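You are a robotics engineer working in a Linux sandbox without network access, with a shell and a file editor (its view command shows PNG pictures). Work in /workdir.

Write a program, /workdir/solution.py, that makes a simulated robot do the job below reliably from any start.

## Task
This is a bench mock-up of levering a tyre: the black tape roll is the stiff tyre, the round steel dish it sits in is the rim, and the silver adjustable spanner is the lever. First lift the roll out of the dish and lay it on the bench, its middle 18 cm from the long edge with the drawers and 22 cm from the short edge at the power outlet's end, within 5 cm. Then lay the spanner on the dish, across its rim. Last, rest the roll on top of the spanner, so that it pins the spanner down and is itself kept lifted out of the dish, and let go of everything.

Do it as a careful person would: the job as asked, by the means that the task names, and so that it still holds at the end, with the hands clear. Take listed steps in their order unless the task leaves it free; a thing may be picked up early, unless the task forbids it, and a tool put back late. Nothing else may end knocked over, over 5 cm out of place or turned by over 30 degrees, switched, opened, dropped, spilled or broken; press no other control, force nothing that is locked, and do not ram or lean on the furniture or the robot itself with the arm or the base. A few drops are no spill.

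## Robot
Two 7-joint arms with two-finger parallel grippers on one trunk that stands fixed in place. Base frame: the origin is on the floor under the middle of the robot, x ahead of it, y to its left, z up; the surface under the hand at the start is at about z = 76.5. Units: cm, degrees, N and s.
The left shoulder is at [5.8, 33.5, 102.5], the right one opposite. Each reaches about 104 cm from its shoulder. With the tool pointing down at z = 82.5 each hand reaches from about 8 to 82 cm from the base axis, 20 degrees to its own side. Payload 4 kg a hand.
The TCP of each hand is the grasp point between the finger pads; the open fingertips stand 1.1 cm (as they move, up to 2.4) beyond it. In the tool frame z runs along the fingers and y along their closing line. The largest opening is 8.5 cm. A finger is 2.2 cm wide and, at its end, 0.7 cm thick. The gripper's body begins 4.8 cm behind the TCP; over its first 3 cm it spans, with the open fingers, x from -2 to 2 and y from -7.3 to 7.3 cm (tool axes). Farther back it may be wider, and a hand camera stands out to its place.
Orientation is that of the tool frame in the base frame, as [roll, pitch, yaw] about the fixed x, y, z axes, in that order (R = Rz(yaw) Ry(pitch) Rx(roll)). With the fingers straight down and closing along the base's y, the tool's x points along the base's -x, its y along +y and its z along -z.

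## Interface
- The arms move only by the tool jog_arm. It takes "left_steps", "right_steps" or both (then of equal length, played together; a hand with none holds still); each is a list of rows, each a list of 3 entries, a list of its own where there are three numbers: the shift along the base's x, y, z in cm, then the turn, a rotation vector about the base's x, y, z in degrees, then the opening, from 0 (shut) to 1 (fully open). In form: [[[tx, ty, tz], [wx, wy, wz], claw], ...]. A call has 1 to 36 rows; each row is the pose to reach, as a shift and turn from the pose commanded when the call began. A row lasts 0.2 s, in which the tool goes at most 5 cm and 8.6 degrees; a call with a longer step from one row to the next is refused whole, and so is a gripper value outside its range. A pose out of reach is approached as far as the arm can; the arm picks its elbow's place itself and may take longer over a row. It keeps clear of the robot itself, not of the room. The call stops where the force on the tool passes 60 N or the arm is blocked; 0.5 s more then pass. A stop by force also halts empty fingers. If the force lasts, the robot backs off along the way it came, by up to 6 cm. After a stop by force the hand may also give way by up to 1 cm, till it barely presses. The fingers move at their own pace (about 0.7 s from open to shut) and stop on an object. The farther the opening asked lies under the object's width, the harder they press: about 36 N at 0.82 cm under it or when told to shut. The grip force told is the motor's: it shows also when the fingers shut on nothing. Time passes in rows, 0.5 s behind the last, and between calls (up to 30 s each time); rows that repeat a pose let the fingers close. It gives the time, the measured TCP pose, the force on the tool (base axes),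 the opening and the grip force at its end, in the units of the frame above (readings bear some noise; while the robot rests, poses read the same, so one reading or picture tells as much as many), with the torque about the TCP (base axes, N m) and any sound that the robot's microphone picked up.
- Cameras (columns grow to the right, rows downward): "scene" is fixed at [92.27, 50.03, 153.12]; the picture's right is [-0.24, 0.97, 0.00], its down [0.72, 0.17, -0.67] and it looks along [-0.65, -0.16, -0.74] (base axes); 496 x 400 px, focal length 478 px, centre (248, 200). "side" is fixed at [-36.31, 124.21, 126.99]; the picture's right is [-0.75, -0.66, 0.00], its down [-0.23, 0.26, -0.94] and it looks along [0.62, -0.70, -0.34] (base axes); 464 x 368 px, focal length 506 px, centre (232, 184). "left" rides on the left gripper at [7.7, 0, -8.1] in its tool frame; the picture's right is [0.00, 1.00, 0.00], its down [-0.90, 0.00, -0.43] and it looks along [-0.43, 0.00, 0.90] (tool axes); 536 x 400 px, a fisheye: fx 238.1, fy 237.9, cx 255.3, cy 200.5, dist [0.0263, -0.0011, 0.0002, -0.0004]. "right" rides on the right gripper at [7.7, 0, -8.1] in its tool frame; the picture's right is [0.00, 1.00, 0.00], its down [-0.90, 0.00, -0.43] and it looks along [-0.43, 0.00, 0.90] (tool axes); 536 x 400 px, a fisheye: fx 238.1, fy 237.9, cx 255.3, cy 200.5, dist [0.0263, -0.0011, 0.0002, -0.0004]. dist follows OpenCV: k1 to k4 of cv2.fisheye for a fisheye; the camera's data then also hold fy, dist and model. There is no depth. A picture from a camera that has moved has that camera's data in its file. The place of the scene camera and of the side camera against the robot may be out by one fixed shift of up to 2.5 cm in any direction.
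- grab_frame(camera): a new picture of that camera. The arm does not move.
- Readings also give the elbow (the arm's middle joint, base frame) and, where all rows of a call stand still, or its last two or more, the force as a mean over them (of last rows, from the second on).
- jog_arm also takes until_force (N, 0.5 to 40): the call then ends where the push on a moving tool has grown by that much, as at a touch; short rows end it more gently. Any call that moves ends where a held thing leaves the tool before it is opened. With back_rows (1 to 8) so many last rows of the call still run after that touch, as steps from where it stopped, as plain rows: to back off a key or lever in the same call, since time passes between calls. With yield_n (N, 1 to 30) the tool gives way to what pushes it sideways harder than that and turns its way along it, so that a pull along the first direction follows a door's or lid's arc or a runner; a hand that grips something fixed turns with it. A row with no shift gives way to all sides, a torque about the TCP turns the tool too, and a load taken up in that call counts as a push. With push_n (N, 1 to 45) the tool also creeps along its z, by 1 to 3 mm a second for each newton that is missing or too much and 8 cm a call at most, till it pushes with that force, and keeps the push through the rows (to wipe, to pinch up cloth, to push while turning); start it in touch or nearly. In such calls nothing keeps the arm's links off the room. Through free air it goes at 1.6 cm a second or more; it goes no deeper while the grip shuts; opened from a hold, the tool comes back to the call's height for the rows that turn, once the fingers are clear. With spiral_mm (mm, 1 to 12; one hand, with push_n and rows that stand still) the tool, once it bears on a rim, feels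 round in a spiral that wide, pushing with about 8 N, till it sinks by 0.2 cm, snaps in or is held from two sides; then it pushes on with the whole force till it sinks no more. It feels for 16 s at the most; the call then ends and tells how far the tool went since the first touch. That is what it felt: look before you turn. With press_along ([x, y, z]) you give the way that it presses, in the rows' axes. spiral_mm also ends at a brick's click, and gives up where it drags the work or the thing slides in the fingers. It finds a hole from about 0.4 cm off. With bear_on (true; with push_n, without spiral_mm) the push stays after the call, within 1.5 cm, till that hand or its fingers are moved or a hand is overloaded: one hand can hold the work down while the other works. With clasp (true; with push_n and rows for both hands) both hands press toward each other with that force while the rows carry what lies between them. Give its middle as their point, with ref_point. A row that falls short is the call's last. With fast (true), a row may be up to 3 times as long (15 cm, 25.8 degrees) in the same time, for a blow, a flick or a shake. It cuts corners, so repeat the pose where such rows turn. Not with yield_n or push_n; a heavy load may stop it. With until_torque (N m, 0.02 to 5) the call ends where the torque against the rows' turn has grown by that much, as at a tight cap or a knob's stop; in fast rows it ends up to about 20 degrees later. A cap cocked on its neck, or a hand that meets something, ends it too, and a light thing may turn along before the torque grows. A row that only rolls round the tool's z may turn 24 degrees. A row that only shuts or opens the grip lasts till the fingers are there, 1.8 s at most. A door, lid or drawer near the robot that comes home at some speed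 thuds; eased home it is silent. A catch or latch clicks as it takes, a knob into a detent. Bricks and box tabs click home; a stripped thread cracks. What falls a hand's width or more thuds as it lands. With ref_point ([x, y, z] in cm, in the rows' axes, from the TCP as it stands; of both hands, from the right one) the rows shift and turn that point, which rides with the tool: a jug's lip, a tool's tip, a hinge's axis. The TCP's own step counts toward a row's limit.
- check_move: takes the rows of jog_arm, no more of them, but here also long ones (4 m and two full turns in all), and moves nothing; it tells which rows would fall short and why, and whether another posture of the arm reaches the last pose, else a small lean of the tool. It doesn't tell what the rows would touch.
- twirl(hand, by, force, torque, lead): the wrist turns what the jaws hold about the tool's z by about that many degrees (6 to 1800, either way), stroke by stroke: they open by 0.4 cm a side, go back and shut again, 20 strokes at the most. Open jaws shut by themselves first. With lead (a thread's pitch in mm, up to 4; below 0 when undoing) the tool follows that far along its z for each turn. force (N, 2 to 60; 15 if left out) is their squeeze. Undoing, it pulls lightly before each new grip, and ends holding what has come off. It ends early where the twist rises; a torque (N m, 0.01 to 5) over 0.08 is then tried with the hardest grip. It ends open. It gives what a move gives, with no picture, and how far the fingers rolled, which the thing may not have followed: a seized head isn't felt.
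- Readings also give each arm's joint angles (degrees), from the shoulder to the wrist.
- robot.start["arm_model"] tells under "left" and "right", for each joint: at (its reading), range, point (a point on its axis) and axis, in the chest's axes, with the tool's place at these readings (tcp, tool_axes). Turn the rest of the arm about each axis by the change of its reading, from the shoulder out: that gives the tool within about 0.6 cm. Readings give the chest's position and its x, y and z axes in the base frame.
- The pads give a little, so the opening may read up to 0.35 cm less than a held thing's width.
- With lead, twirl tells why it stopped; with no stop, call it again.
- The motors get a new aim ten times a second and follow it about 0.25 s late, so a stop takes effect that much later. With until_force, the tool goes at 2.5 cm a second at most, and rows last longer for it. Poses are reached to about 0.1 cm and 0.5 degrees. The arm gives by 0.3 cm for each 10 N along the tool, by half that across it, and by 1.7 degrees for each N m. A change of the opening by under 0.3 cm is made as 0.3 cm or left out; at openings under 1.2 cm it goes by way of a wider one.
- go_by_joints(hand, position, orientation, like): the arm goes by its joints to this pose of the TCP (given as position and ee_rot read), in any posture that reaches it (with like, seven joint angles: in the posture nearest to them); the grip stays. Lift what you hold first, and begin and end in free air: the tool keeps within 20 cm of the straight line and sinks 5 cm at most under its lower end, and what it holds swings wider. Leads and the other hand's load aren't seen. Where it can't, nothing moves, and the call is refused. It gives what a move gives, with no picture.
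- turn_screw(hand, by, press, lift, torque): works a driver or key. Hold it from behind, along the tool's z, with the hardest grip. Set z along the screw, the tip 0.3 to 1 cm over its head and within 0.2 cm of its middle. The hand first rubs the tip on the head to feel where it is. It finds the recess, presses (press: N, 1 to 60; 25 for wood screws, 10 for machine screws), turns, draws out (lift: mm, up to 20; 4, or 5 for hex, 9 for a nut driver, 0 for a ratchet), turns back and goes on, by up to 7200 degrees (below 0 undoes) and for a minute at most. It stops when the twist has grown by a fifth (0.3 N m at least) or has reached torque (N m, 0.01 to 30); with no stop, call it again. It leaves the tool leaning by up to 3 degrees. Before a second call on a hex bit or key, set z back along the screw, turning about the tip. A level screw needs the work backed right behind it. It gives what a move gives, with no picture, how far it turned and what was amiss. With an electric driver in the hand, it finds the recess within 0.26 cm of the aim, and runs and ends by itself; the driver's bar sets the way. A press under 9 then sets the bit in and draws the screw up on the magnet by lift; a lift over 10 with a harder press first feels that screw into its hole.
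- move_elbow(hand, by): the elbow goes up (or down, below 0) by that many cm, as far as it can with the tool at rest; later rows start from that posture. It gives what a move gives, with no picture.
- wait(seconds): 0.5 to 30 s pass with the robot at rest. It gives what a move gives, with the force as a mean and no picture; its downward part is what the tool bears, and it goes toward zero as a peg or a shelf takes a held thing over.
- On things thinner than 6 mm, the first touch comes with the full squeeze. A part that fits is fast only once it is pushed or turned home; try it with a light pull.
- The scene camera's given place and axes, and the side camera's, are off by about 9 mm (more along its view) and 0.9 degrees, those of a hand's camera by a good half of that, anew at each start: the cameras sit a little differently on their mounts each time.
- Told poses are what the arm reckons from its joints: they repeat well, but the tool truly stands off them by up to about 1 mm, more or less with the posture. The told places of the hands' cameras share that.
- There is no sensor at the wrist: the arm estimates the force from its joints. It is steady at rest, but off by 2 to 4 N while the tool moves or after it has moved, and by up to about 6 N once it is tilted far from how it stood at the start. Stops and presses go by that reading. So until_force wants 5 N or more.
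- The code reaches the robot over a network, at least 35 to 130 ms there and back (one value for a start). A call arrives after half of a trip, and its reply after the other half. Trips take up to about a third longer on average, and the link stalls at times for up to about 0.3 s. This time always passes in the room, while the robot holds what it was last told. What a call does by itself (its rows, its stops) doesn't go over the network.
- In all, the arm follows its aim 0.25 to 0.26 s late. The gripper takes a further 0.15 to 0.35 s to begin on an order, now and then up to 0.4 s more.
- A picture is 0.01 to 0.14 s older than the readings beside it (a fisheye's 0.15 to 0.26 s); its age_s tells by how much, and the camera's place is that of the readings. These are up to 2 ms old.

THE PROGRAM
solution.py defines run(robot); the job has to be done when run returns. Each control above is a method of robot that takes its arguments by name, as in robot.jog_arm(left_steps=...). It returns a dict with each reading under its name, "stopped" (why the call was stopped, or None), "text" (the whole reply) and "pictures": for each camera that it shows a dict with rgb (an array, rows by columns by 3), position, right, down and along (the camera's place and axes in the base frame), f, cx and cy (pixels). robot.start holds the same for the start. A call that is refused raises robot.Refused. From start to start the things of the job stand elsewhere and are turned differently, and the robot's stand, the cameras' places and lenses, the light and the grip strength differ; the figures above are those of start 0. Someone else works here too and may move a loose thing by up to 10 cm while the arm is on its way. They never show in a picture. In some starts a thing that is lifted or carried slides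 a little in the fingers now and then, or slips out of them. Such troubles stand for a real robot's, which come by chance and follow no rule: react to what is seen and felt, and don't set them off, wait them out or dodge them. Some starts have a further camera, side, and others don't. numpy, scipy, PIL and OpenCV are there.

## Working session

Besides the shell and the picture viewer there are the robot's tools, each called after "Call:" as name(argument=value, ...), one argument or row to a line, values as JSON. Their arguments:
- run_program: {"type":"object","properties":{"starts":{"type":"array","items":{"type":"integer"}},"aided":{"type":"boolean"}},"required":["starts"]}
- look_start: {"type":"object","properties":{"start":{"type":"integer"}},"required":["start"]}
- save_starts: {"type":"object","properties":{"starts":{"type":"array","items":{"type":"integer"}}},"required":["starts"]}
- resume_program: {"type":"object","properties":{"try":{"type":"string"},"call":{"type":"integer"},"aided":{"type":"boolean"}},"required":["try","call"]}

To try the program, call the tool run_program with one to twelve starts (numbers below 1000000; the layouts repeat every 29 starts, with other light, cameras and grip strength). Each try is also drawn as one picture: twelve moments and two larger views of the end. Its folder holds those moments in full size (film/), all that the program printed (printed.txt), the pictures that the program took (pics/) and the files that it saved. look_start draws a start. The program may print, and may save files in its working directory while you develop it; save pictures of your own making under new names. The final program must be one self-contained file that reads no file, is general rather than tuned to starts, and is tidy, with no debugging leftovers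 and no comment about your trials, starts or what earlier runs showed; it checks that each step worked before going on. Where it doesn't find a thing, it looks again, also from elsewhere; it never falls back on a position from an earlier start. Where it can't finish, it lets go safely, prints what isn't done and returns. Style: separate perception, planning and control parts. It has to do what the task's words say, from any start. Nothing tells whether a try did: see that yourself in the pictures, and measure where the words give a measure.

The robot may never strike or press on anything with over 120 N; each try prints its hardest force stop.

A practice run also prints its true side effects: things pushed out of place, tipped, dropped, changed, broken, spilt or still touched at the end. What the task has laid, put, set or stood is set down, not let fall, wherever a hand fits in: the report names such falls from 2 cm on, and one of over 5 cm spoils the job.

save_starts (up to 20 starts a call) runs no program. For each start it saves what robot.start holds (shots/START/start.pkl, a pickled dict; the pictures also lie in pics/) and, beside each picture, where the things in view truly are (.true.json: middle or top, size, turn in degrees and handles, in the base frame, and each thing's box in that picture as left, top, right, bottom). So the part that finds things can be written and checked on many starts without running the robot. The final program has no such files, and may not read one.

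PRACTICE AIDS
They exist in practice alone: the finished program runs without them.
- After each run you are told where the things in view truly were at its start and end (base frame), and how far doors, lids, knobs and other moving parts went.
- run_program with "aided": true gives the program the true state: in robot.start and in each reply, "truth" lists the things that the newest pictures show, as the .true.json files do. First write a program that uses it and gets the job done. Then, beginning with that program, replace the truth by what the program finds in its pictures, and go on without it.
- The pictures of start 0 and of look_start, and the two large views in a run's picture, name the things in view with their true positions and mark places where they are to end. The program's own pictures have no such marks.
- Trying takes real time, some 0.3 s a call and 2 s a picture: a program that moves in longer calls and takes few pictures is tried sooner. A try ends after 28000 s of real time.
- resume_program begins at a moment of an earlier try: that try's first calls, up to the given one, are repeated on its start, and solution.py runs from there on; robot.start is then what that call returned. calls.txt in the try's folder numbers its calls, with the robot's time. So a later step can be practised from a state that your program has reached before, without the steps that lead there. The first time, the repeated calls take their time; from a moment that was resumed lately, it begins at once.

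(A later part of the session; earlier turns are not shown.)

```bash
cd /workdir; cat src/10_see.py
```

```text
# ======================================================================================
# Perception: pictures
# ======================================================================================

class Camera:
    """Projects points of the base frame into a picture."""

    def __init__(self, picture):
        left, _, right = np.linalg.svd(np.array([picture["right"], picture["down"], picture["along"]]).T)
        self.told = self.place = Frame(np.array(picture["position"], float), left @ right)
        self.focal = np.array([picture["f"], picture.get("fy", picture["f"])])
        self.centre = np.array([picture["cx"], picture["cy"]])
        self.fisheye = picture.get("dist")

    def remount(self, offset):
        """Allow for a camera that sits off its told place by this shift and turn."""
        self.place = self.told.nudged(offset)

    def project(self, points):
        local = self.place.local(points)
        flat, depth = local[..., :2], local[..., 2:]
        if self.fisheye is None:
            return flat / np.maximum(depth, 1e-3) * self.focal + self.centre
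        radius = np.linalg.norm(flat, axis=-1, keepdims=True) + 1e-9
        angle = np.arctan2(radius, depth)
        bent = angle * np.polyval(np.r_[self.fisheye[::-1], 1.0], np.minimum(angle, 1.6) ** 2)
        return flat * bent / radius * self.focal + self.centre


def sample(image, pixels):
    flat = pixels.reshape(pixels.shape[0], -1, 2).astype(np.float32)
    values = cv2.remap(image, flat[..., 0], flat[..., 1], cv2.INTER_LINEAR, borderMode=cv2.BORDER_CONSTANT)
    return values.reshape(pixels.shape[:-1] + image.shape[2:])


def slopes(image):
    """Brightness gradient per pixel, as complex numbers."""
    return (cv2.Scharr(image, cv2.CV_32F, 1, 0) + 1j * cv2.Scharr(image, cv2.CV_32F, 0, 1)) / 32.0


def lines(slope, faint):
    """Size (0 to 1): how clear an edge is. Angle: twice that of its normal, so that its sign drops out."""
    return slope ** 2 / (np.abs(slope) ** 2 + faint ** 2)


class View:
    """A grey picture, its camera, and the part of it that is clear to see."""

    def __init__(self, picture):
        self.camera = Camera(picture)
        self.grey = cv2.GaussianBlur(np.asarray(picture["rgb"], np.float32).mean(-1), (0, 0), 0.7)
        height, width = self.grey.shape
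        self.clear = np.zeros((height, width), np.float32)
        self.clear[3:-3, 3:-3] = 1.0
        if self.camera.fisheye is not None:
            rows, columns = np.mgrid[:height, :width]
            self.clear[np.hypot(columns - width / 2, rows - height / 2) > width / 2 - 10] = 0.0
        slope = slopes(self.grey)
        self.slope = np.dstack([slope.real, slope.imag])
        self.faint = 1.5 * np.median(np.abs(slope)[self.clear > 0]) + 0.01

    def without(self, *hulls):
        """The same view with these convex sets of points blanked out."""
        view = copy.copy(self)
        view.clear = self.clear.copy()
        for hull in hulls:
            cv2.fillConvexPoly(view.clear, cv2.convexHull(self.camera.project(hull).astype(np.int32)), 0.0)
        return view

    def shows(self, points):
        return sample(self.clear, self.camera.project(points)) > 0.99

    def from_above(self, points, steepest=90.0):
        """The brightness gradient on a level grid of points, in units of its median, and where it is in sight."""
        pixels, eye = self.camera.project(points), self.camera.place.at
        clear = sample(self.clear, pixels) > 0.99
        clear &= np.degrees(np.arctan2(level_gap(points, eye), eye[2] - points[..., 2])) < steepest
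        clear = cv2.erode(clear.astype(np.uint8), np.ones((5, 5))) > 0
        slope = slopes(cv2.GaussianBlur(sample(self.grey, pixels), (0, 0), 0.6)) * clear
        return slope / (np.median(np.abs(slope)[clear]) + 1e-3 if clear.any() else 1.0), clear


# ======================================================================================
# Perception: the things' shapes, as edges
# ======================================================================================

@dataclass(frozen=True)
class Edges:
    """Points on a thing's edges in its own frame, with the level direction out of the material at each.

    A lower edge shows only while its wall faces the camera. A shaded wall is darker than the top face.
    """
    points: np.ndarray
    outward: np.ndarray
    lower: np.ndarray
    shaded: np.ndarray

    @classmethod
    def along(cls, corners, height, spacing, lower=False, shaded=False):
        """Edges along a level path that has the material on its left."""
        corners = np.column_stack([corners, np.full(len(corners), height)])
        run = np.r_[0.0, np.cumsum(level_gap(corners[1:], corners[:-1]))]
        marks = np.linspace(0.0, run[-1], round(run[-1] / spacing) + 1)
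        path = np.column_stack([np.interp(marks, run, column) for column in corners.T])
        outward = np.cross(np.diff(path, axis=0), UP)
        outward /= np.linalg.norm(outward, axis=1, keepdims=True)
        return cls((path[1:] + path[:-1]) / 2, outward, np.full(len(outward), lower), np.full(len(outward), shaded))

    def __add__(self, other):
        return Edges(*[np.concatenate(pair) for pair in zip(vars(self).values(), vars(other).values())])

    def only(self, chosen):
        return Edges(*[column[chosen] for column in vars(self).values()])

    def mirrored(self):
        return replace(self, points=self.points * [1.0, -1.0, 1.0], outward=self.outward * [1.0, -1.0, 1.0])

    def seen_from(self, eye):
        """The edges that show from a point of the thing's frame; shaded then marks only walls in sight."""
        faces = np.sum(self.outward * (eye - self.points), axis=1) > 0.0
        return replace(self, shaded=self.shaded & faces).only(faces | ~self.lower)


def circle(radius, hole=False, centre=(0.0, 0.0)):
    return centre + radius * heading(np.linspace(0.0, -360.0 if hole else 360.0, 181))[:, :2]


ROLL_EDGES = (Edges.along(circle(ROLL_OUTER), ROLL_HEIGHT, 0.35, shaded=True)
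              + Edges.along(circle(ROLL_INNER, hole=True), ROLL_HEIGHT, 0.24, shaded=True)
              + Edges.along(circle(ROLL_OUTER), 0.0, 0.7, lower=True)
              + Edges.along(circle(ROLL_INNER, hole=True), 0.0, 0.7, lower=True))
DISH_EDGES = (Edges.along(circle(DISH_RADIUS), DISH_HEIGHT - 0.3, 0.35)
              + Edges.along(circle(DISH_RADIUS - 0.6, hole=True), DISH_HEIGHT - 0.3, 0.35))
SPANNER_EDGES = (
    Edges.along([(3.8, 1.15), (1.2, 0.85), (-4.0, 0.85), (-9.4, 0.95), (-10.1, 0.7), (-10.3, 0.0), (-10.1, -0.7),
                 (-9.4, -0.95), (-4.0, -0.85), (1.2, -0.85), (4.4, -1.2)], 0.6, 0.45)
    + Edges.along([(6.45, -1.7), (6.1, -2.4), (4.9, -1.85), (4.45, -1.2), (3.9, -0.3), (3.6, 0.4), (4.05, 1.85),
                   (4.4, 2.3), (6.9, 2.7), (9.35, 2.05), (10.0, 1.25), (10.5, 0.55), (10.5, -0.25), (7.75, 0.75),
                   (7.35, -0.35), (10.05, -1.35), (9.8, -1.75), (8.05, -2.85), (7.2, -2.9), (6.75, -2.65),
                   (6.95, -1.75)], 1.1, 0.25)
    + Edges.along([(5.75, 1.3), (7.2, 0.8), (6.55, -1.1), (5.05, -0.6), (5.75, 1.3)], 1.25, 0.2)
    + Edges.along(circle(0.57, hole=True, centre=(-9.27, 0.0)), 0.8, 0.2))
CORNER_EDGES = Edges.along([(-55.0, 0.0), (0.0, 0.0), (0.0, 45.0)], 0.0, 0.6)


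@dataclass(frozen=True)
class Thing(Frame):
    """A shape at a place (the middle of its underside), and how well the pictures bear that out."""
    edges: Edges = None
    score: float = 0.0

    @property
    def outline(self):
        return self.point(*self.edges.points.T)

    @property
    def lowest(self):
        return self.point(*self.edges.points.T[:2])[:, 2].min()

    @property
    def highest(self):
        return self.outline[:, 2].max() + 0.25

    @property
    def hulls(self):
        """Sets of points whose convex hulls together cover the thing."""
        bearing = yaw_of(self.edges.points)
        sectors = [np.abs(wrap(bearing - middle)) < 22.0 for middle in range(0, 360, 30)]
        return [self.outline[sector] for sector in sectors if sector.any()]


@dataclass(frozen=True, eq=False)
class Kind:
    """What is looked for. A play says how far a guess may be off: shifts, then turns, in the thing's axes."""
    name: str
    shapes: tuple           # one for each side that it can lie on
    yaws: tuple
    floors: tuple           # heights over the bench on which it can lie level
    level_play: tuple
    free_play: tuple        # when it leans on something
    held_play: tuple
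    least_score: float

    def play(self, thing):
        return self.level_play if thing.lean < 0.01 else self.free_play


DISH = Kind("dish", (DISH_EDGES,), yaws=(0.0,), floors=(0.0,), least_score=0.42,
            level_play=(1, 1, 0, 0, 0, 0), free_play=None, held_play=None)
ROLL = Kind("roll", (ROLL_EDGES,), yaws=(0.0,), floors=(0.0, DISH_FLOOR), least_score=0.5,
            level_play=(1, 1, 0, 0, 0, 0), free_play=(1, 1, 1.5, 15, 15, 0), held_play=(1, 1, 1.5, 15, 15, 0))
SPANNER = Kind("spanner", (SPANNER_EDGES, SPANNER_EDGES.mirrored()), yaws=tuple(range(0, 360, 4)),
               floors=(0.0, DISH_HEIGHT), least_score=0.47,
               level_play=(1, 1, 0, 0, 0, 5), free_play=(1, 1, 1.5, 0.7, 10, 5), held_play=(1, 1, 0, 0, 10, 5))


# ======================================================================================
# Perception: finding shapes in pictures
# ======================================================================================

class Trace:
    """The edges of a thing as one view should show them."""

    def __init__(self, view, thing):
        edges = thing.edges.seen_from(thing.local(view.camera.place.at))
        shown = view.shows(thing.point(*edges.points.T))
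        self.view, self.edges, self.share = view, edges.only(shown), shown.mean()
        self.pixels = self.project(thing)
        run = view.camera.project(thing.point(*(self.edges.points + 0.05 * np.cross(UP, self.edges.outward)).T))
        self.run = (run - self.pixels) / (np.linalg.norm(run - self.pixels, axis=1, keepdims=True) + 1e-9)
        self.across = self.run[:, ::-1] * [-1.0, 1.0]
        self.zoom = max(1.0, 20.0 / np.linalg.norm(thing.at - view.camera.place.at))

    def project(self, frame):
        return self.view.camera.project(frame.point(*self.edges.points.T))

    def matches(self, reach):
        """Pixels of the best brightness step within reach across each edge point, and how sure each is."""
        reach *= self.zoom
        offsets = 0.25 * np.arange(-round(4 * reach) - 1, round(4 * reach) + 2)
        pixels = self.pixels[:, None] + offsets[:, None] * self.across[:, None]
        slope = sum(sample(self.view.slope, pixels + k * self.run[:, None]) for k in (-1.5, 0.0, 1.5)) / 3.0
        step, stray = np.sum(slope * self.across[:, None], -1), np.sum(slope * self.run[:, None], -1)
        step = np.where(self.edges.shaded[:, None], np.maximum(-step, 0.0), np.abs(step))
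        peak = (step[:, 1:-1] > step[:, :-2]) & (step[:, 1:-1] >= step[:, 2:])
        step, stray, offsets = step[:, 1:-1], stray[:, 1:-1], offsets[1:-1]
        sure = peak * step ** 2 / (step ** 2 + 4.0 * stray ** 2 + self.view.faint ** 2)
        best = np.argmax(sure * step ** 0.3 * np.exp(-(offsets / reach) ** 2), axis=1)
        return self.pixels + offsets[best, None] * self.across, sure[np.arange(len(best)), best]


def traces_of(views, thing):
    return [Trace(view, thing) for view in views if view.shows(thing.outline[~thing.edges.lower]).mean() > 0.12]


def scored(views, thing):
    """The thing with, as its score, the share of its edges that the pictures show right where they should be."""
    traces = traces_of(views, thing)
    if not traces:
        return replace(thing, score=0.0)
    share = np.concatenate([trace.matches(1.0)[1] for trace in traces]).mean()
    return replace(thing, score=share * min(1.0, 3.0 * max(trace.share for trace in traces)))


def best_of(things):
    return max(things, key=lambda thing: thing.score)


def fit(views, guess, play, reaches=(5.0, 3.0, 2.0, 1.5)):
    """Moves a thing, within its play, till its edges lie on those of the pictures."""
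    basis = np.diag(play)[np.flatnonzero(play)]
    values = np.zeros(len(basis))
    for reach in reaches:
        traces = traces_of(views, guess.nudged(values @ basis))
        found = [trace.matches(reach) for trace in traces]

        def misfit(trial):
            thing, parts = guess.nudged(trial @ basis), [trial]
            for trace, (pixels, sure) in zip(traces, found):
                off = np.sum((trace.project(thing) - pixels) * trace.across, axis=1) / (0.3 * reach * trace.zoom)
                parts.append(sure * np.sign(off) * np.sqrt(np.log1p(off ** 2)))
            return np.concatenate(parts)

        values = least_squares(misfit, values, max_nfev=8).x
    return scored(views, guess.nudged(values @ basis))


def search(view, edges, middle, half_width, yaws=(0.0,), count=2, apart=1.0, cell=0.25):
    """The likeliest places of a level shape, at the middle's height and within half_width of it."""
    height = float(np.median(edges.points[:, 2]))
    margin = round(np.linalg.norm(edges.points[:, :2], axis=1).max() * 1.3 / cell)
    size = cv2.getOptimalDFTSize(2 * (round(half_width / cell) + margin))
    marks = (np.arange(size) - size // 2) * cell
    slope, _ = view.from_above(Frame.level(middle).point(marks, marks[:, None], height))
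    spectrum = scipy.fft.fft2(lines(slope, 2.5).astype(np.complex64))
    best, best_yaw = np.full((size, size), -1.0), np.zeros((size, size))
    eye = view.camera.place.at - middle
    for yaw in yaws:
        turned = Frame.level(np.zeros(3), yaw)
        seen = edges.seen_from(turned.local(eye))
        points, outward = turned.point(*seen.points.T), turned.point(*seen.outward.T)
        points += (eye - points) * ((height - points[:, 2:]) / (eye[2] - points[:, 2:]))
        columns, rows = np.rint(points[:, :2] / cell).astype(int).T % size
        template = np.zeros((size, size), np.complex64)
        np.add.at(template, (rows, columns), (outward[:, 0] + 1j * outward[:, 1]) ** 2 / len(points))
        score = scipy.fft.ifft2(spectrum * np.conj(scipy.fft.fft2(template))).real
        best_yaw[score > best] = yaw
        best = np.maximum(best, score)
    best[np.maximum(np.abs(marks), np.abs(marks[:, None])) > half_width] = -1.0
    found = []
    for _ in range(count):
        row, column = np.unravel_index(np.argmax(best), best.shape)
        found.append(Thing.level(middle + [marks[column], marks[row], 0.0], best_yaw[row, column],
                                 edges=edges, score=best[row, column]))
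        best[np.hypot(marks - marks[column], marks[:, None] - marks[row]) < apart] = -1.0
    return found


def find(view, kind, near, half_width):
    """The best reading of where a thing is in a view: level on one of its floors, or else leaning."""
    def guesses(floors):
        return [guess for floor in floors for edges in kind.shapes
                for guess in search(view, edges, at_height(near, BENCH_Z + floor), half_width, kind.yaws)]

    level = guesses(kind.floors)
    lying = best_of(fit([view], guess, kind.level_play) for guess in level)
    if kind.free_play is None:
        return lying
    starts = sorted(level + guesses((2.7, 5.3)), key=lambda guess: -guess.score)[:4]
    leaning = best_of(fit([view], guess.nudged([0, 0, 0, *turn, 0]), kind.free_play, (8.0, 5.0, 3.0, 2.0, 1.5))
                      for guess in starts for turn in leans(kind.free_play))
    if leaning.lean < 2.5 and np.linalg.norm(leaning.at - lying.at) < 0.9:
        return replace(lying, score=max(lying.score, leaning.score))
    return leaning if leaning.score > lying.score + 0.08 and leaning.lowest > BENCH_Z - 1.0 else lying


def leans(play):
    """Turns about a thing's x and y axes from which to start fitting it."""
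    x, y = play[3:5]
    return [(0.0, 0.0), (0.0, y), (0.0, -y)] + [(x, 0.0), (-x, 0.0)] * (x > 5.0)


def is_still_there(view, kind, thing):
    """Whether the view shows the thing at its place, and not clearly better at another."""
    here, anywhere = fit([view], thing, kind.play(thing)), find(view, kind, thing.at, 10.0)
    seen = anywhere if anywhere.score > here.score + 0.1 else here
    turned = len(kind.yaws) > 1 and abs(wrap(seen.yaw - thing.yaw)) > 10.0
    return seen.score > 0.7 * kind.least_score and level_gap(seen.at, thing.at) < 1.2 and not turned


def find_held(view, kind, expected, hand):
    """Where a thing is in the fingers, in which it may have slid or swung from where it is expected."""
    pinch = Frame.level(hand.point(z=1.5), hand.yaw)
    slips = [(0, 0, 0), (0.9, 0, 0), (-0.9, 0, 0), (0, 0.6, 0), (0, -0.6, 0), (0, 0, 9), (0, 0, -9), (0, 0, 18), (0, 0, -18)]
    return best_of(fit([view], expected.carried(pinch, pinch.nudged([x, y, 0, 0, swing, 0])), kind.held_play,
                       (7.0, 4.0, 2.5, 1.5)) for x, y, swing in slips)


def mount_offset(views, roll):
    """How the hand camera sits off its told place, from several views of the level roll.

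    Gives the offset, and the roll with a score that says how well the views then agree.
    """
    offset = np.zeros(6)
    for half_width in (4.0, 0.5):
        seen = [best_of(fit([view], guess.raised(rise), (1, 1, 2, 0, 0, 0))
                        for guess in search(view, ROLL_EDGES, roll.at, half_width) for rise in (-0.8, 0.0, 0.8))
                for view in views]
        sights = [view.camera.place.local(thing.point(z=ROLL_HEIGHT)) for view, thing in zip(views, seen)]

        def misfit(values):
            top = at_height(values[6:], roll.at[2] + ROLL_HEIGHT)
            off = [(view.camera.told.nudged(values[:6]).local(top) - sight)
                   / [0.03, 0.03, 0.1 * max(1.0, sight[2] / 20.0) ** 6] for view, sight in zip(views, sights)]
            return np.r_[np.ravel(off), values[:6] / 0.5]

        solved = least_squares(misfit, np.r_[offset, roll.at[:2]]).x
        offset, roll = solved[:6], replace(roll, at=at_height(solved[6:], roll.at[2]))
        for view in views:
            view.camera.remount(offset)
    return offset, replace(roll, score=min(scored([view], roll).score for view in views))


def grain_map(views, points):
    """Fine, faint lines on a grid of points in the bench's plane, summed over the views; and their count."""
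    grain, seen = 0.0, 0.0
    for view in views:
        slope, clear = view.from_above(points, steepest=50.0)
        bold = cv2.dilate((np.abs(slope) > 5.0).astype(np.uint8), np.ones((9, 9))) > 0
        fine = slope - cv2.blur(slope.real, (9, 9)) - 1j * cv2.blur(slope.imag, (9, 9))
        grain, seen = grain + lines(fine, 1.0) * (clear & ~bold), seen + clear
    return grain, seen


def bench_frame(views, spot):
    """A frame at a spot on the bench: x along the grain, as the long edges run, y away from the robot's side."""
    marks = np.arange(-25.0, 25.0, 0.2)
    points = Frame.level(spot).point(marks, marks[:, None])
    normal = np.degrees(np.angle(grain_map(views, points)[0][level_gap(points, spot) > 11.0].sum())) / 2
    return Frame.level(spot, normal + (-90.0 if heading(normal) @ spot > 0 else 90.0))


def bench_corner(views, frame):
    """The near right corner of the bench: where the grain ends, made exact on the two edges."""
    along, back = np.arange(-10.0, 110.0, 0.2), np.arange(10.0, -60.0, -0.2)
    points = frame.point(along, back[:, None])
    grain, seen = grain_map(views, points)
    beside = (np.abs(along - 18.0) < 7.0) & (np.abs(back[:, None]) < 7.0)
    wood = -grain.real + 0.45 * seen * grain.real[beside].sum() / max(seen[beside].sum(), 1.0)
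    row, column = np.unravel_index(np.argmax(wood.cumsum(0).cumsum(1)), wood.shape)
    guess = Thing(points[row, column], frame.axes, CORNER_EDGES)
    corner = best_of(fit(views, guess.nudged([1.3, y, 0, 0, 0, 0]), (1, 1, 0, 0, 0, 1), (6.0, 4.0, 3.0, 2.0))
                     for y in (-1.2, -0.3, 0.6))
    end = CORNER_EDGES.points[:, 1] > 0.0
    return replace(corner, score=min(scored(views, replace(corner, edges=CORNER_EDGES.only(side))).score
                                     for side in (end, ~end)))
```

```bash
cd /workdir; cat src/20_plan.py src/30_ctrl.py; cat dev/tracer.py dev/hook.py dev/tr.sh dev/ed.py
```

```text
# ======================================================================================
# Planning: what the job asks for
# ======================================================================================

def rest_seat(corner):
    """Where the roll is to lie. Seen from the drawers, the power outlet's end of the bench is on the right."""
    return Frame.level(corner.point(-REST_FROM_END, REST_FROM_FRONT))


def rim_seat(dish):
    return Frame.level(dish.point(z=DISH_HEIGHT))


def stack_seat(spanner):
    """Where the roll is to rest on the spanner that lies across the dish."""
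    middle = at_height(spanner.point(SPANNER_SEAT), BENCH_Z + DISH_HEIGHT + STACK_HEIGHT)
    return Frame.level(middle, spanner.yaw).nudged([0, 0, 0, 0, -STACK_SLOPE, 0])


def lies_at(roll, seat):
    return level_gap(roll.at, seat.at) < 3.0 and abs(roll.at[2] - BENCH_Z) < 0.5 and roll.lean < 4.0


def lies_in(roll, dish):
    return level_gap(roll.at, dish.at) < 1.5 and roll.at[2] < BENCH_Z + DISH_FLOOR + 0.5 and roll.lean < 5.0


def lies_across(spanner, dish):
    off = spanner.local(rim_seat(dish).at) - [SPANNER_SEAT, 0.0, 0.0]
    return bool(np.all(np.abs(off) < [1.5, 1.2, 0.6])) and spanner.lean < 4.0


def rests_on(roll, spanner):
    return bool(np.all(np.abs(stack_seat(spanner).local(roll.at)) < [1.4, 0.7, 0.6])) and roll.lean < 7.0


def in_the_way(roll, dish, spanner):
    """Whether the roll has to be put aside before the spanner can be taken and laid on the dish."""
    on_spanner = level_gap(spanner.outline, roll.at).min() < ROLL_OUTER and roll.at[2] > spanner.at[2]
    return on_spanner or level_gap(roll.at, dish.at) < DISH_RADIUS + ROLL_OUTER + 1.0


# ======================================================================================
# Planning: poses of the hand
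# ======================================================================================

def grid(*ranges):
    """Every combination of the given values, as flat arrays."""
    return [a.ravel() for a in np.meshgrid(*[np.asarray(r, float) for r in ranges], indexing="ij")]


def by_cost(cost, allowed):
    order = np.argsort(cost)
    return order[allowed[order]]


def first(options, what):
    for option in options:
        return option
    raise Unreachable(f"there is no way to reach {what}")


def pinch_place(point, axes, opening):
    """TCP place(s) that put the fingertips' lowest corner at the point's height, the pads over it."""
    along, across = axes[..., 2], axes[..., 0]
    place = point - along * (finger_length(opening) - 0.5) + across * 0.6 * across[..., 2:]
    lowest = along[..., 2] * finger_length(opening) - 1.1 * np.abs(across[..., 2])
    place[..., 2] = point[..., 2] - lowest
    return place


def dish_surface(dish):
    """Points all over the dish's floor, wall and rim."""
    radius, yaw = grid(np.r_[0.5:6.2:0.6, 6.2:7.8:0.17], np.arange(0, 360, 4))
    height = np.interp(radius, [6.2, 7.1], [DISH_FLOOR, DISH_HEIGHT])
    return dish.at + radius[:, None] * heading(yaw) + height[:, None] * UP


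def hand_hits(pose, opening, points, margin=0.15):
    """Whether the hand at this pose is in the bench or on any of the points."""
    x, y, z = pose.local(points).T
    back, half = finger_length(opening) - z, opening / 2
    links = back > 4.3
    thickness = np.where(links, 4.5, np.interp(back, [0.0, 2.0, 4.3], [0.7, 1.1, 2.0]))
    inside = (back > -margin) & (np.abs(x) < np.where(links, 2.0, 1.1) + margin)
    inside &= (np.abs(y) < half + thickness + margin) & (links | (np.abs(y) > half - margin))
    height = pose.point(*hand_outline(opening).T)[:, 2] - BENCH_Z
    return inside.any() or height[:4].min() < -0.1 or height[4:].min() < 1.0


@dataclass(frozen=True)
class Grip:
    """The way of the open hand, from the place of its last look to where it shuts."""
    path: list
    opening: float
    sound: bool = True      # if not, it cannot carry the thing and only serves to prepare a better grip

    @classmethod
    def onto(cls, pose, opening, way, sound=True):
        """Coming straight in against the given way."""
        return cls([pose.shifted(4.0 * way), pose], opening, sound)

    @classmethod
    def into_dish(cls, pose, spoke):
        """First into the roll's hole, to slide the roll away from the outer finger's side, then astride its wall."""
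        stops = [(4.0, 0.0), (2.6, -4.8), (0.8, -4.8), (0.8, -5.75), (2.6, -5.3), (2.6, 0.0), (0.0, 0.0)]
        return cls([pose.shifted(height * UP + out * spoke) for height, out in stops], 3.0)

    def is_free(self, points):
        start, end = self.path[0], self.path[-1]
        return not any(hand_hits(end.shifted(t * (start.at - end.at)), self.opening, points) for t in (0.0, 0.3, 0.6))


class Planner:
    """Chooses poses for one arm that it can reach with its elbow and wrist well inside their ranges."""

    NEAR, FAR = 27.5, 71.3      # shoulder to wrist
    TWIST = 125.0               # of the camera side, from pointing away from the shoulder

    def __init__(self, shoulder):
        self.shoulder = shoulder
        self.shunned = []       # poses on the way to which the fingers met something

    def outward(self, point):
        return yaw_of(point - self.shoulder)

    def reaches(self, at, axes, lift=0.0):
        """Whether the poses are within reach, also when raised by lift."""
        wrist = at - WRIST_TO_TCP * axes[..., 2]
        allowed = np.abs(wrap(yaw_of(axes[..., 0]) - self.outward(wrist))) < self.TWIST
        allowed &= level_gap(wrist, self.shoulder) > 18.0
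        for height in (0.0, lift):
            length = stretch(self.shoulder, at + height * UP, axes)
            allowed &= (length > self.NEAR) & (length < self.FAR + 0.05 * height)
        return allowed

    def least_tilt(self, point):
        """The least tilt with which a thing can be set down at a point, also after it has swung in the fingers."""
        tilt = np.arange(0.0, 60.0)
        length = stretch(self.shoulder, point + 5.0 * UP, tool_axes(self.outward(point), tilt - 8.0))
        return first(tilt[length < self.FAR - 0.5], "that far")

    def aversion(self, at, axes):
        """The extra cost of poses like those that have failed."""
        return sum(8.0 * np.exp(-np.sum((at - pose.at) ** 2, -1) / 3.0 - np.sum((axes - pose.axes) ** 2, (-1, -2)))
                   for pose in self.shunned)

    def view(self, target, distance, turn=0.0, slant=0.0):
        """A pose whose camera looks at the target, as nearly from this distance, turn and slant as can be."""
        yaw, tilt, extra = grid(np.arange(-180, 180, 5), np.arange(-15, 76, 5), np.arange(-9, 16, 3))
        cost = (yaw / 25) ** 2 + ((tilt - CAMERA_PITCH + 5.0 - slant) / 12) ** 2 + (extra / 4) ** 2
        yaw = yaw + self.outward(target) + turn
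        axes, sight = tool_axes(yaw, tilt), tool_axes(yaw, tilt - CAMERA_PITCH + 5.0)[..., 2]
        at = target - sight * (distance + extra)[:, None] - axes @ CAMERA_AT
        lowest = at[:, 2] + (axes[:, 2] @ hand_outline(FULL_OPENING).T).min(-1)
        i = first(by_cost(cost, self.reaches(at, axes) & (lowest > BENCH_Z + 11.0)), "a viewpoint")
        return Frame(at[i], axes[i])

    def roll_grip(self, roll, dish, obstacles, destination):
        """A pinch on the roll's wall with which it can also be set down at the destination."""
        sunk = lies_in(roll, dish)
        turn, tilt, side = grid(np.arange(-180, 180, 5), self.least_tilt(destination) + np.arange(0, 41, 2), (-1, 1))
        yaw = self.outward(roll.at) - roll.yaw + turn
        axes, spoke = tool_axes(yaw, tilt), heading(yaw + 90.0 * side)
        at = pinch_place(ROLL_GRIP_RADIUS * spoke + (0.7 if sunk else 0.4) * UP, axes, ROLL_GRIP_WIDTH)
        at, axes, spoke = roll.point(*at.T), roll.axes @ axes, spoke @ roll.axes.T
        cost = ((turn / 45) ** 2 + (tilt / 10) ** 2 + 0.02 * stretch(self.shoulder, at, axes) - 6.0 * spoke[:, 2]
                + self.aversion(at, axes))
        order = by_cost(cost, self.reaches(at, axes, 6.0))
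        if sunk:
            at = at + at_height(dish.at - roll.at, 0.0) - (DISH_SLACK + 0.15) * spoke
            grips = (Grip.into_dish(Frame(at[i], axes[i]), spoke[i]) for i in order)
        else:
            obstacles = np.vstack([obstacles, dish_surface(dish)])
            grips = (Grip.onto(Frame(at[i], axes[i]), opening, roll.axes[:, 2]) for opening in (4.0, 2.9) for i in order)
        return first((grip for grip in grips if grip.is_free(obstacles)), "the roll")

    def spanner_grip(self, spanner, dish, obstacles):
        """A pinch across the handle, as near to the balance point and as square as reach and room allow."""
        along, flip, skew, tilt = grid(np.arange(2.5, -9.0, -0.8), (0, 180), np.arange(-48, 49, 3), np.arange(0, 59, 2))
        axes = tool_axes(flip + skew, tilt)
        depth = np.minimum(spanner.point(along)[:, 2] - BENCH_Z - 0.1, 0.25)
        at = pinch_place(np.column_stack([along, 0.0 * along, -depth]), axes, HANDLE_WIDTH)
        at, axes = spanner.point(*at.T), spanner.axes @ axes
        sound = (np.abs(skew) < 7.0) & (along > -2.0) & (along < 0.5)
        cost = (np.abs(skew) / 4 + (along / 1.3) ** 2 + 4.0 * (along > 0.5) + (tilt / 22) ** 2
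                + np.maximum(tilt - 45, 0) / 2 + (wrap(yaw_of(axes[..., 0]) - self.outward(spanner.at)) / 100) ** 2
                + self.aversion(at, axes))
        allowed = self.reaches(at, axes, 6.0) & (tilt >= self.least_tilt(rim_seat(dish).at))
        width = HANDLE_WIDTH / np.cos(np.radians(skew)) + 2.2 * np.abs(np.tan(np.radians(skew)))
        obstacles = np.vstack([obstacles, dish_surface(dish), spanner.outline + 0.3 * spanner.axes[:, 2]])
        grips = (Grip.onto(Frame(at[i], axes[i]), width[i] + room, spanner.axes[:, 2], sound=sound[i])
                 for i in by_cost(cost, allowed) for room in (1.7, 0.9))
        return first((grip for grip in grips if grip.is_free(obstacles)), "the spanner")

    def better_lie(self, hand, spanner):
        """Where a skew grip turns the spanner to, and where one off its balance point draws it to."""
        pinch = Frame.level(hand.point(z=2.0))
        skew = wrap(2.0 * (hand.yaw - spanner.yaw)) / 2.0
        draw = 0.0 if -2.0 < spanner.local(pinch.at)[0] < 0.8 else 5.0
        place = pinch.at - draw * heading(self.outward(pinch.at))
        poses = (hand.carried(pinch, Frame.level(place, share * (skew + 8.0 * np.tanh(skew / 5.0))))
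                 for share in np.linspace(1.0, 0.0, 11))
        return next((pose for pose in poses if self.reaches(pose.at, pose.axes)), hand)

    def set_down(self, hand, foot, seat, yaw):
        """The pose that brings the foot of the held thing onto the seat, at a yaw as near to this one as can be."""
        poses = [hand.carried(foot, seat.nudged([0, 0, 0, 0, 0, spin])) for spin in range(0, 360, 2)]
        poses.sort(key=lambda pose: abs(wrap(pose.yaw - yaw)))
        return first((pose for pose in poses if self.reaches(pose.at, pose.axes, 3.0)), "the place to set it down")


# ======================================================================================
# Control
# ======================================================================================

class Linkage:
    """One arm's joints as the robot describes them."""

    def __init__(self, start, hand):
        model = start["arm_model"][hand]
        origin, chest = np.array(start["chest position"]), np.array(start["chest axes"])
        self.at, self.limits = np.array(model["at"]), np.array(model["range"]).T
        self.points = origin + np.array(model["point"]) @ chest
        self.joint_axes = np.array(model["axis"]) @ chest
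        self.tcp = origin + np.array(model["tcp"]) @ chest
        self.tool = Rotation.from_euler("xyz", start[hand + "_ee_rot"], degrees=True).as_matrix()
        self.shoulder = self.points[1]

    def tool_at(self, joints):
        turns = turn_matrix(self.joint_axes * (joints - self.at)[:, None])
        at, axes = self.tcp, self.tool
        for turn, point in zip(turns[::-1], self.points[::-1]):
            at, axes = point + turn @ (at - point), turn @ axes
        return at, axes

    def posture(self, pose):
        """Joint angles for a pose, with the elbow up."""
        outward = yaw_of(pose.at - WRIST_TO_TCP * pose.axes[:, 2] - self.shoulder)
        sense = self.joint_axes[0, 2]
        guess = np.array([sense * outward, 35.0, 0.0, 80.0, 0.0, 55.0, sense * wrap(pose.yaw - outward)])

        def misfit(joints):
            at, axes = self.tool_at(joints)
            return np.r_[at - pose.at, 30.0 * (axes - pose.axes).ravel(), 0.01 * joints[2], 0.004 * joints[4]]

        return least_squares(misfit, np.clip(guess, *(self.limits + [[1], [-1]])), bounds=self.limits).x


class Arm:
    """Moves one arm and works its gripper."""

    def __init__(self, robot, hand):
        self.robot, self.hand = robot, hand
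        self.reading = robot.start
        self.linkage = Linkage(robot.start, hand)
        self.shoulder = self.linkage.shoulder
        self.claw = min(1.0, self.opening / FULL_OPENING)

    @property
    def pose(self):
        axes = Rotation.from_euler("xyz", self.reading[self.hand + "_ee_rot"], degrees=True).as_matrix()
        return Frame(np.array(self.reading[self.hand + "_position"], float), axes)

    @property
    def opening(self):
        return self.reading[self.hand + "_gripper_width"]

    @property
    def holding(self):
        return self.claw == 0.0 and self.opening > 1.2

    def _jog(self, poses, **options):
        now = self.pose
        rows = [[(p.at - now.at).tolist(),
                 Rotation.from_matrix(p.axes @ now.axes.T).as_rotvec(degrees=True).tolist(), self.claw]
                for p in poses]
        try:
            self.reading = self.robot.jog_arm(**{self.hand + "_steps": rows}, **options)
        except self.robot.Refused as refusal:
            raise Setback(f"a move was refused ({refusal})") from refusal
        return self.reading["stopped"]

    def _line(self, goal, step):
        """Poses from here to the goal; the hand turns the way that keeps its last joint in range."""
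        now, angles = self.pose, tool_angles(self.pose)
        if min(stretch(self.shoulder, pose.at, pose.axes) for pose in (now, goal)) > 70.0:
            step = min(step, 0.4)   # a nearly straight arm cannot follow faster
        change = wrap(tool_angles(goal) - angles)
        swing = wrap(yaw_of(goal.at - self.shoulder) - yaw_of(now.at - self.shoulder))
        last_joint = self.reading[self.hand + "_joint angles"][6] + swing - change[0]
        change[0] += 360.0 * round(last_joint / 360.0)
        rows = max(np.linalg.norm(goal.at - now.at) / step, np.abs(change).sum() / min(7.0, 4.0 * step), 1.0)
        return [Frame(now.at + t * (goal.at - now.at), tool_axes(*(angles + t * change)))
                for t in np.linspace(0.0, 1.0, math.ceil(rows) + 1)[1:]]

    def move(self, goal, step=2.5, touch=None):
        """Go straight to the goal, step cm a row. With touch (N), stop at a contact and tell whether there was one."""
        poses = self._line(goal, step)
        options = {"until_force": touch} if touch else {}
        count = 24 if step > 1.0 else 34
        for start in range(0, len(poses), count):
            part = poses[start:start + count]
            stopped = self._jog(part + part[-1:] * 2 * (start + count >= len(poses)), **options)
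            if stopped and touch and "force" in stopped:
                return True
            if stopped:
                raise Setback(f"the arm {stopped.split(';')[0]}")
        if np.linalg.norm(self.pose.at - goal.at) > 1.5:
            raise Setback("the arm fell short of its aim")
        return False

    def _swing(self, goal):
        """Go by the joints, into the elbow-up posture; along a straight line if the robot refuses that."""
        angles = Rotation.from_matrix(goal.axes).as_euler("xyz", degrees=True)
        try:
            self.reading = self.robot.go_by_joints(
                hand=self.hand, position=goal.at.tolist(), orientation=angles.tolist(),
                like=self.linkage.posture(goal).tolist())
        except self.robot.Refused:
            self.move(goal)
        if self.reading["stopped"]:
            raise Setback(f"the arm {self.reading['stopped'].split(';')[0]}")

    def rise_to(self, z):
        if self.pose.at[2] < z - 0.5:
            self.move(self.pose.raised(z - self.pose.at[2]), step=1.5)

    def travel(self, goal, touch=None):
        """Take the empty hand to the goal, over the top of whatever stands on the bench."""
        safe = BENCH_Z + 13.0
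        above = goal.raised(max(safe - goal.at[2], 0.0))
        if level_gap(goal.at, self.pose.at) > 10.0 or abs(wrap(goal.yaw - self.pose.yaw)) > 20.0:
            self.rise_to(safe)
            self._swing(above)
        elif level_gap(goal.at, self.pose.at) > 1.5 and min(goal.at[2], self.pose.at[2]) < safe - 0.5:
            self.rise_to(safe)
            self.move(above)
        return self.move(goal, touch=touch)

    def set_opening(self, width):
        if abs(width / FULL_OPENING - self.claw) > 0.01:
            self.claw = min(1.0, width / FULL_OPENING)
            self._jog([self.pose] * 3)




# ---- development tracing (not part of the final program) ----
import pickle, time, traceback
_f = open('trace.txt', 'w'); _L = []; _W = {}
np.set_printoptions(precision=2, suppress=True, linewidth=200)
def _fmt(x):
    if isinstance(x, Thing): return '<%s y%.1f l%.1f s%.2f%s>' % (x.at, x.yaw, x.lean, x.score, ' M' if x.edges is SPANNER.shapes[1] else '')
    if isinstance(x, Frame): return '<%s %s>' % (x.at, tool_angles(x).round(0))
    if isinstance(x, Kind): return x.name
    if isinstance(x, Grip): return 'grip %s o%.1f %s' % (_fmt(x.path[-1]), x.opening, x.sound)
    if isinstance(x, (float, np.floating)): return '%.2f' % x
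    if isinstance(x, (tuple, list)): return ' '.join(_fmt(y) for y in x if not isinstance(y, View))
    if isinstance(x, View): return ''
    return str(x)
def log(*a): _f.write(_fmt(a) + '\n'); _f.flush()
_N = {'roll': 'gaffer tape roll', 'spanner': 'adjustable spanner', 'dish': 'steel parts dish'}
def _true(name):
    t = _W.get(_N[name]); return 'TRUE %s y%s t%s' % (t['centre'], t['yaw'], t['tilt']) if t else ''
def _wrap_method(cls, name, show):
    f = getattr(cls, name)
    def g(self, *a, **k):
        r = f(self, *a, **k); show(self, a, k, r); return r
    setattr(cls, name, g)
_wrap_method(Lookout, 'locate', lambda s, a, k, r: log('t%.0f' % s.arm.reading['time_s'], 'locate', a[0], r[0], _true(a[0].name), 'pic', len(_L) - 1))
_wrap_method(Lookout, 'survey', lambda s, a, k, r: log('survey', s.mount, s.known[ROLL], 'corner', r, 'rest', rest_seat(r).at))
_wrap_method(Job, 'plan_grip', lambda s, a, k, r: log(r, 'local', s.known[a[0]].local(r.path[-1].at), 'skew', wrap(2 * (r.path[-1].yaw - s.known[a[0]].yaw)) / 2))
_wrap_method(Job, 'shut_on', lambda s, a, k, r: log('shut', s.arm.opening, s.arm.reading['left_grasp_force'], s.arm.pose.at - a[1][-1].at))
_wrap_method(Job, 'lower', lambda s, a, k, r: log('lower', a[0], s.arm.pose.at - a[0].at, s.arm.reading['left_force'], 'w', s.arm.opening))
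_wrap_method(Job, 'measure_load', lambda s, a, k, r: log('held', s.load.at(s.arm.pose), 'w', s.arm.opening, _true(s.load.kind.name), 'pic', len(_L) - 1))
_wrap_method(Arm, '_jog', lambda s, a, k, r: r and log('STOP', r, s.pose, s.opening))
_ist = is_still_there
def is_still_there(view, kind, thing):
    r = _ist(view, kind, thing); log('still', kind, r, fit([view], thing, kind.play(thing)), find(view, kind, thing.at, 10.0), _true(kind.name), 'pic', len(_L) - 1); return r
_wrap_method(Job, 'drag_to', lambda s, a, k, r: log('drag', a[0], s.arm.pose, s.arm.opening))
_wrap_method(Job, 'let_go', lambda s, a, k, r: log('LET GO'))
_run = run
def run(robot):
    job = Job(robot); grab = robot.grab_frame
    class Proxy:
        start, Refused = robot.start, robot.Refused
        def grab_frame(self, camera):
            r = grab(camera=camera)
            for t in r.get('truth') or []: _W[t['name']] = t
            _L.append(dict(tag=camera, pic=r['pictures'][camera], truth=dict(_W), opening=job.arm.opening, pose=(job.arm.pose.at, job.arm.pose.axes), mount=job.lookout.mount))
            return r
    job.lookout.robot = Proxy()
    try:
        globals().get('_hook', lambda j: None)(job); job.run()
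    except Exception: log(traceback.format_exc()); print('CRASH')
    log('end t', job.arm.reading['time_s'], job.steps_done)
    pickle.dump(_L, open('log.pkl', 'wb'))

def _hook(job):
    """Forced drop: PLAN = (nth transfer, which carry in it, share of the way, extra pitch)."""
    count = {'transfer': 0, 'carry': 0, 'done': False}
    plan = PLANS[tuple(np.round(job.arm.reading['left_position'], 0))] if isinstance(PLANS, dict) else PLANS
    transfer, carry_to = job.transfer, job.carry_to
    def t(*a):
        count['transfer'] += 1; count['carry'] = 0; return transfer(*a)
    def c(pose, step):
        count['carry'] += 1
        for p in plan:
            if (count['transfer'], count['carry']) == p[:2]:
                line = job.arm._line(pose, 0.3); left = np.array([np.linalg.norm(q.at - pose.at) for q in line])
                job.arm.move(line[np.argmin(np.abs(left - p[2]))], step)
                job.arm.set_opening(job.arm.opening + 0.5); job.arm.claw = 0.0
                job.arm._jog([job.arm.pose] * 4); log('FORCED DROP', p, job.arm.pose, job.arm.opening)
        return carry_to(pose, step)
    job.transfer, job.carry_to = t, c
#!/bin/bash
# compact trace: tr.sh run [pattern]
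for d in /workdir/runs/$1*; do echo "== $d"; sed -e 's/stopped in row \([0-9]*\) (left hand): the force on the tool changed by as much as was asked; the commanded pose now lies on the row.s line, as far along as the tool got/touch row \1/' -e 's/  */ /g' $d/trace.txt | grep -E "${2:-.}" | cut -c1-230; done
def sub(f, a, b):
    s = open(f).read(); assert s.count(a) == 1, (f, a, s.count(a)); open(f, 'w').write(s.replace(a, b))
def between(f, a, b, new):
    s = open(f).read(); i = s.index(a); j = s.index(b, i); open(f, 'w').write(s[:i] + new + s[j:])
H, P, L, C, J = ['/workdir/src/%s.py' % n for n in ('00_head', '10_see', '20_plan', '30_ctrl', '40_job')]
T = '/workdir/dev/tracer.py'
```

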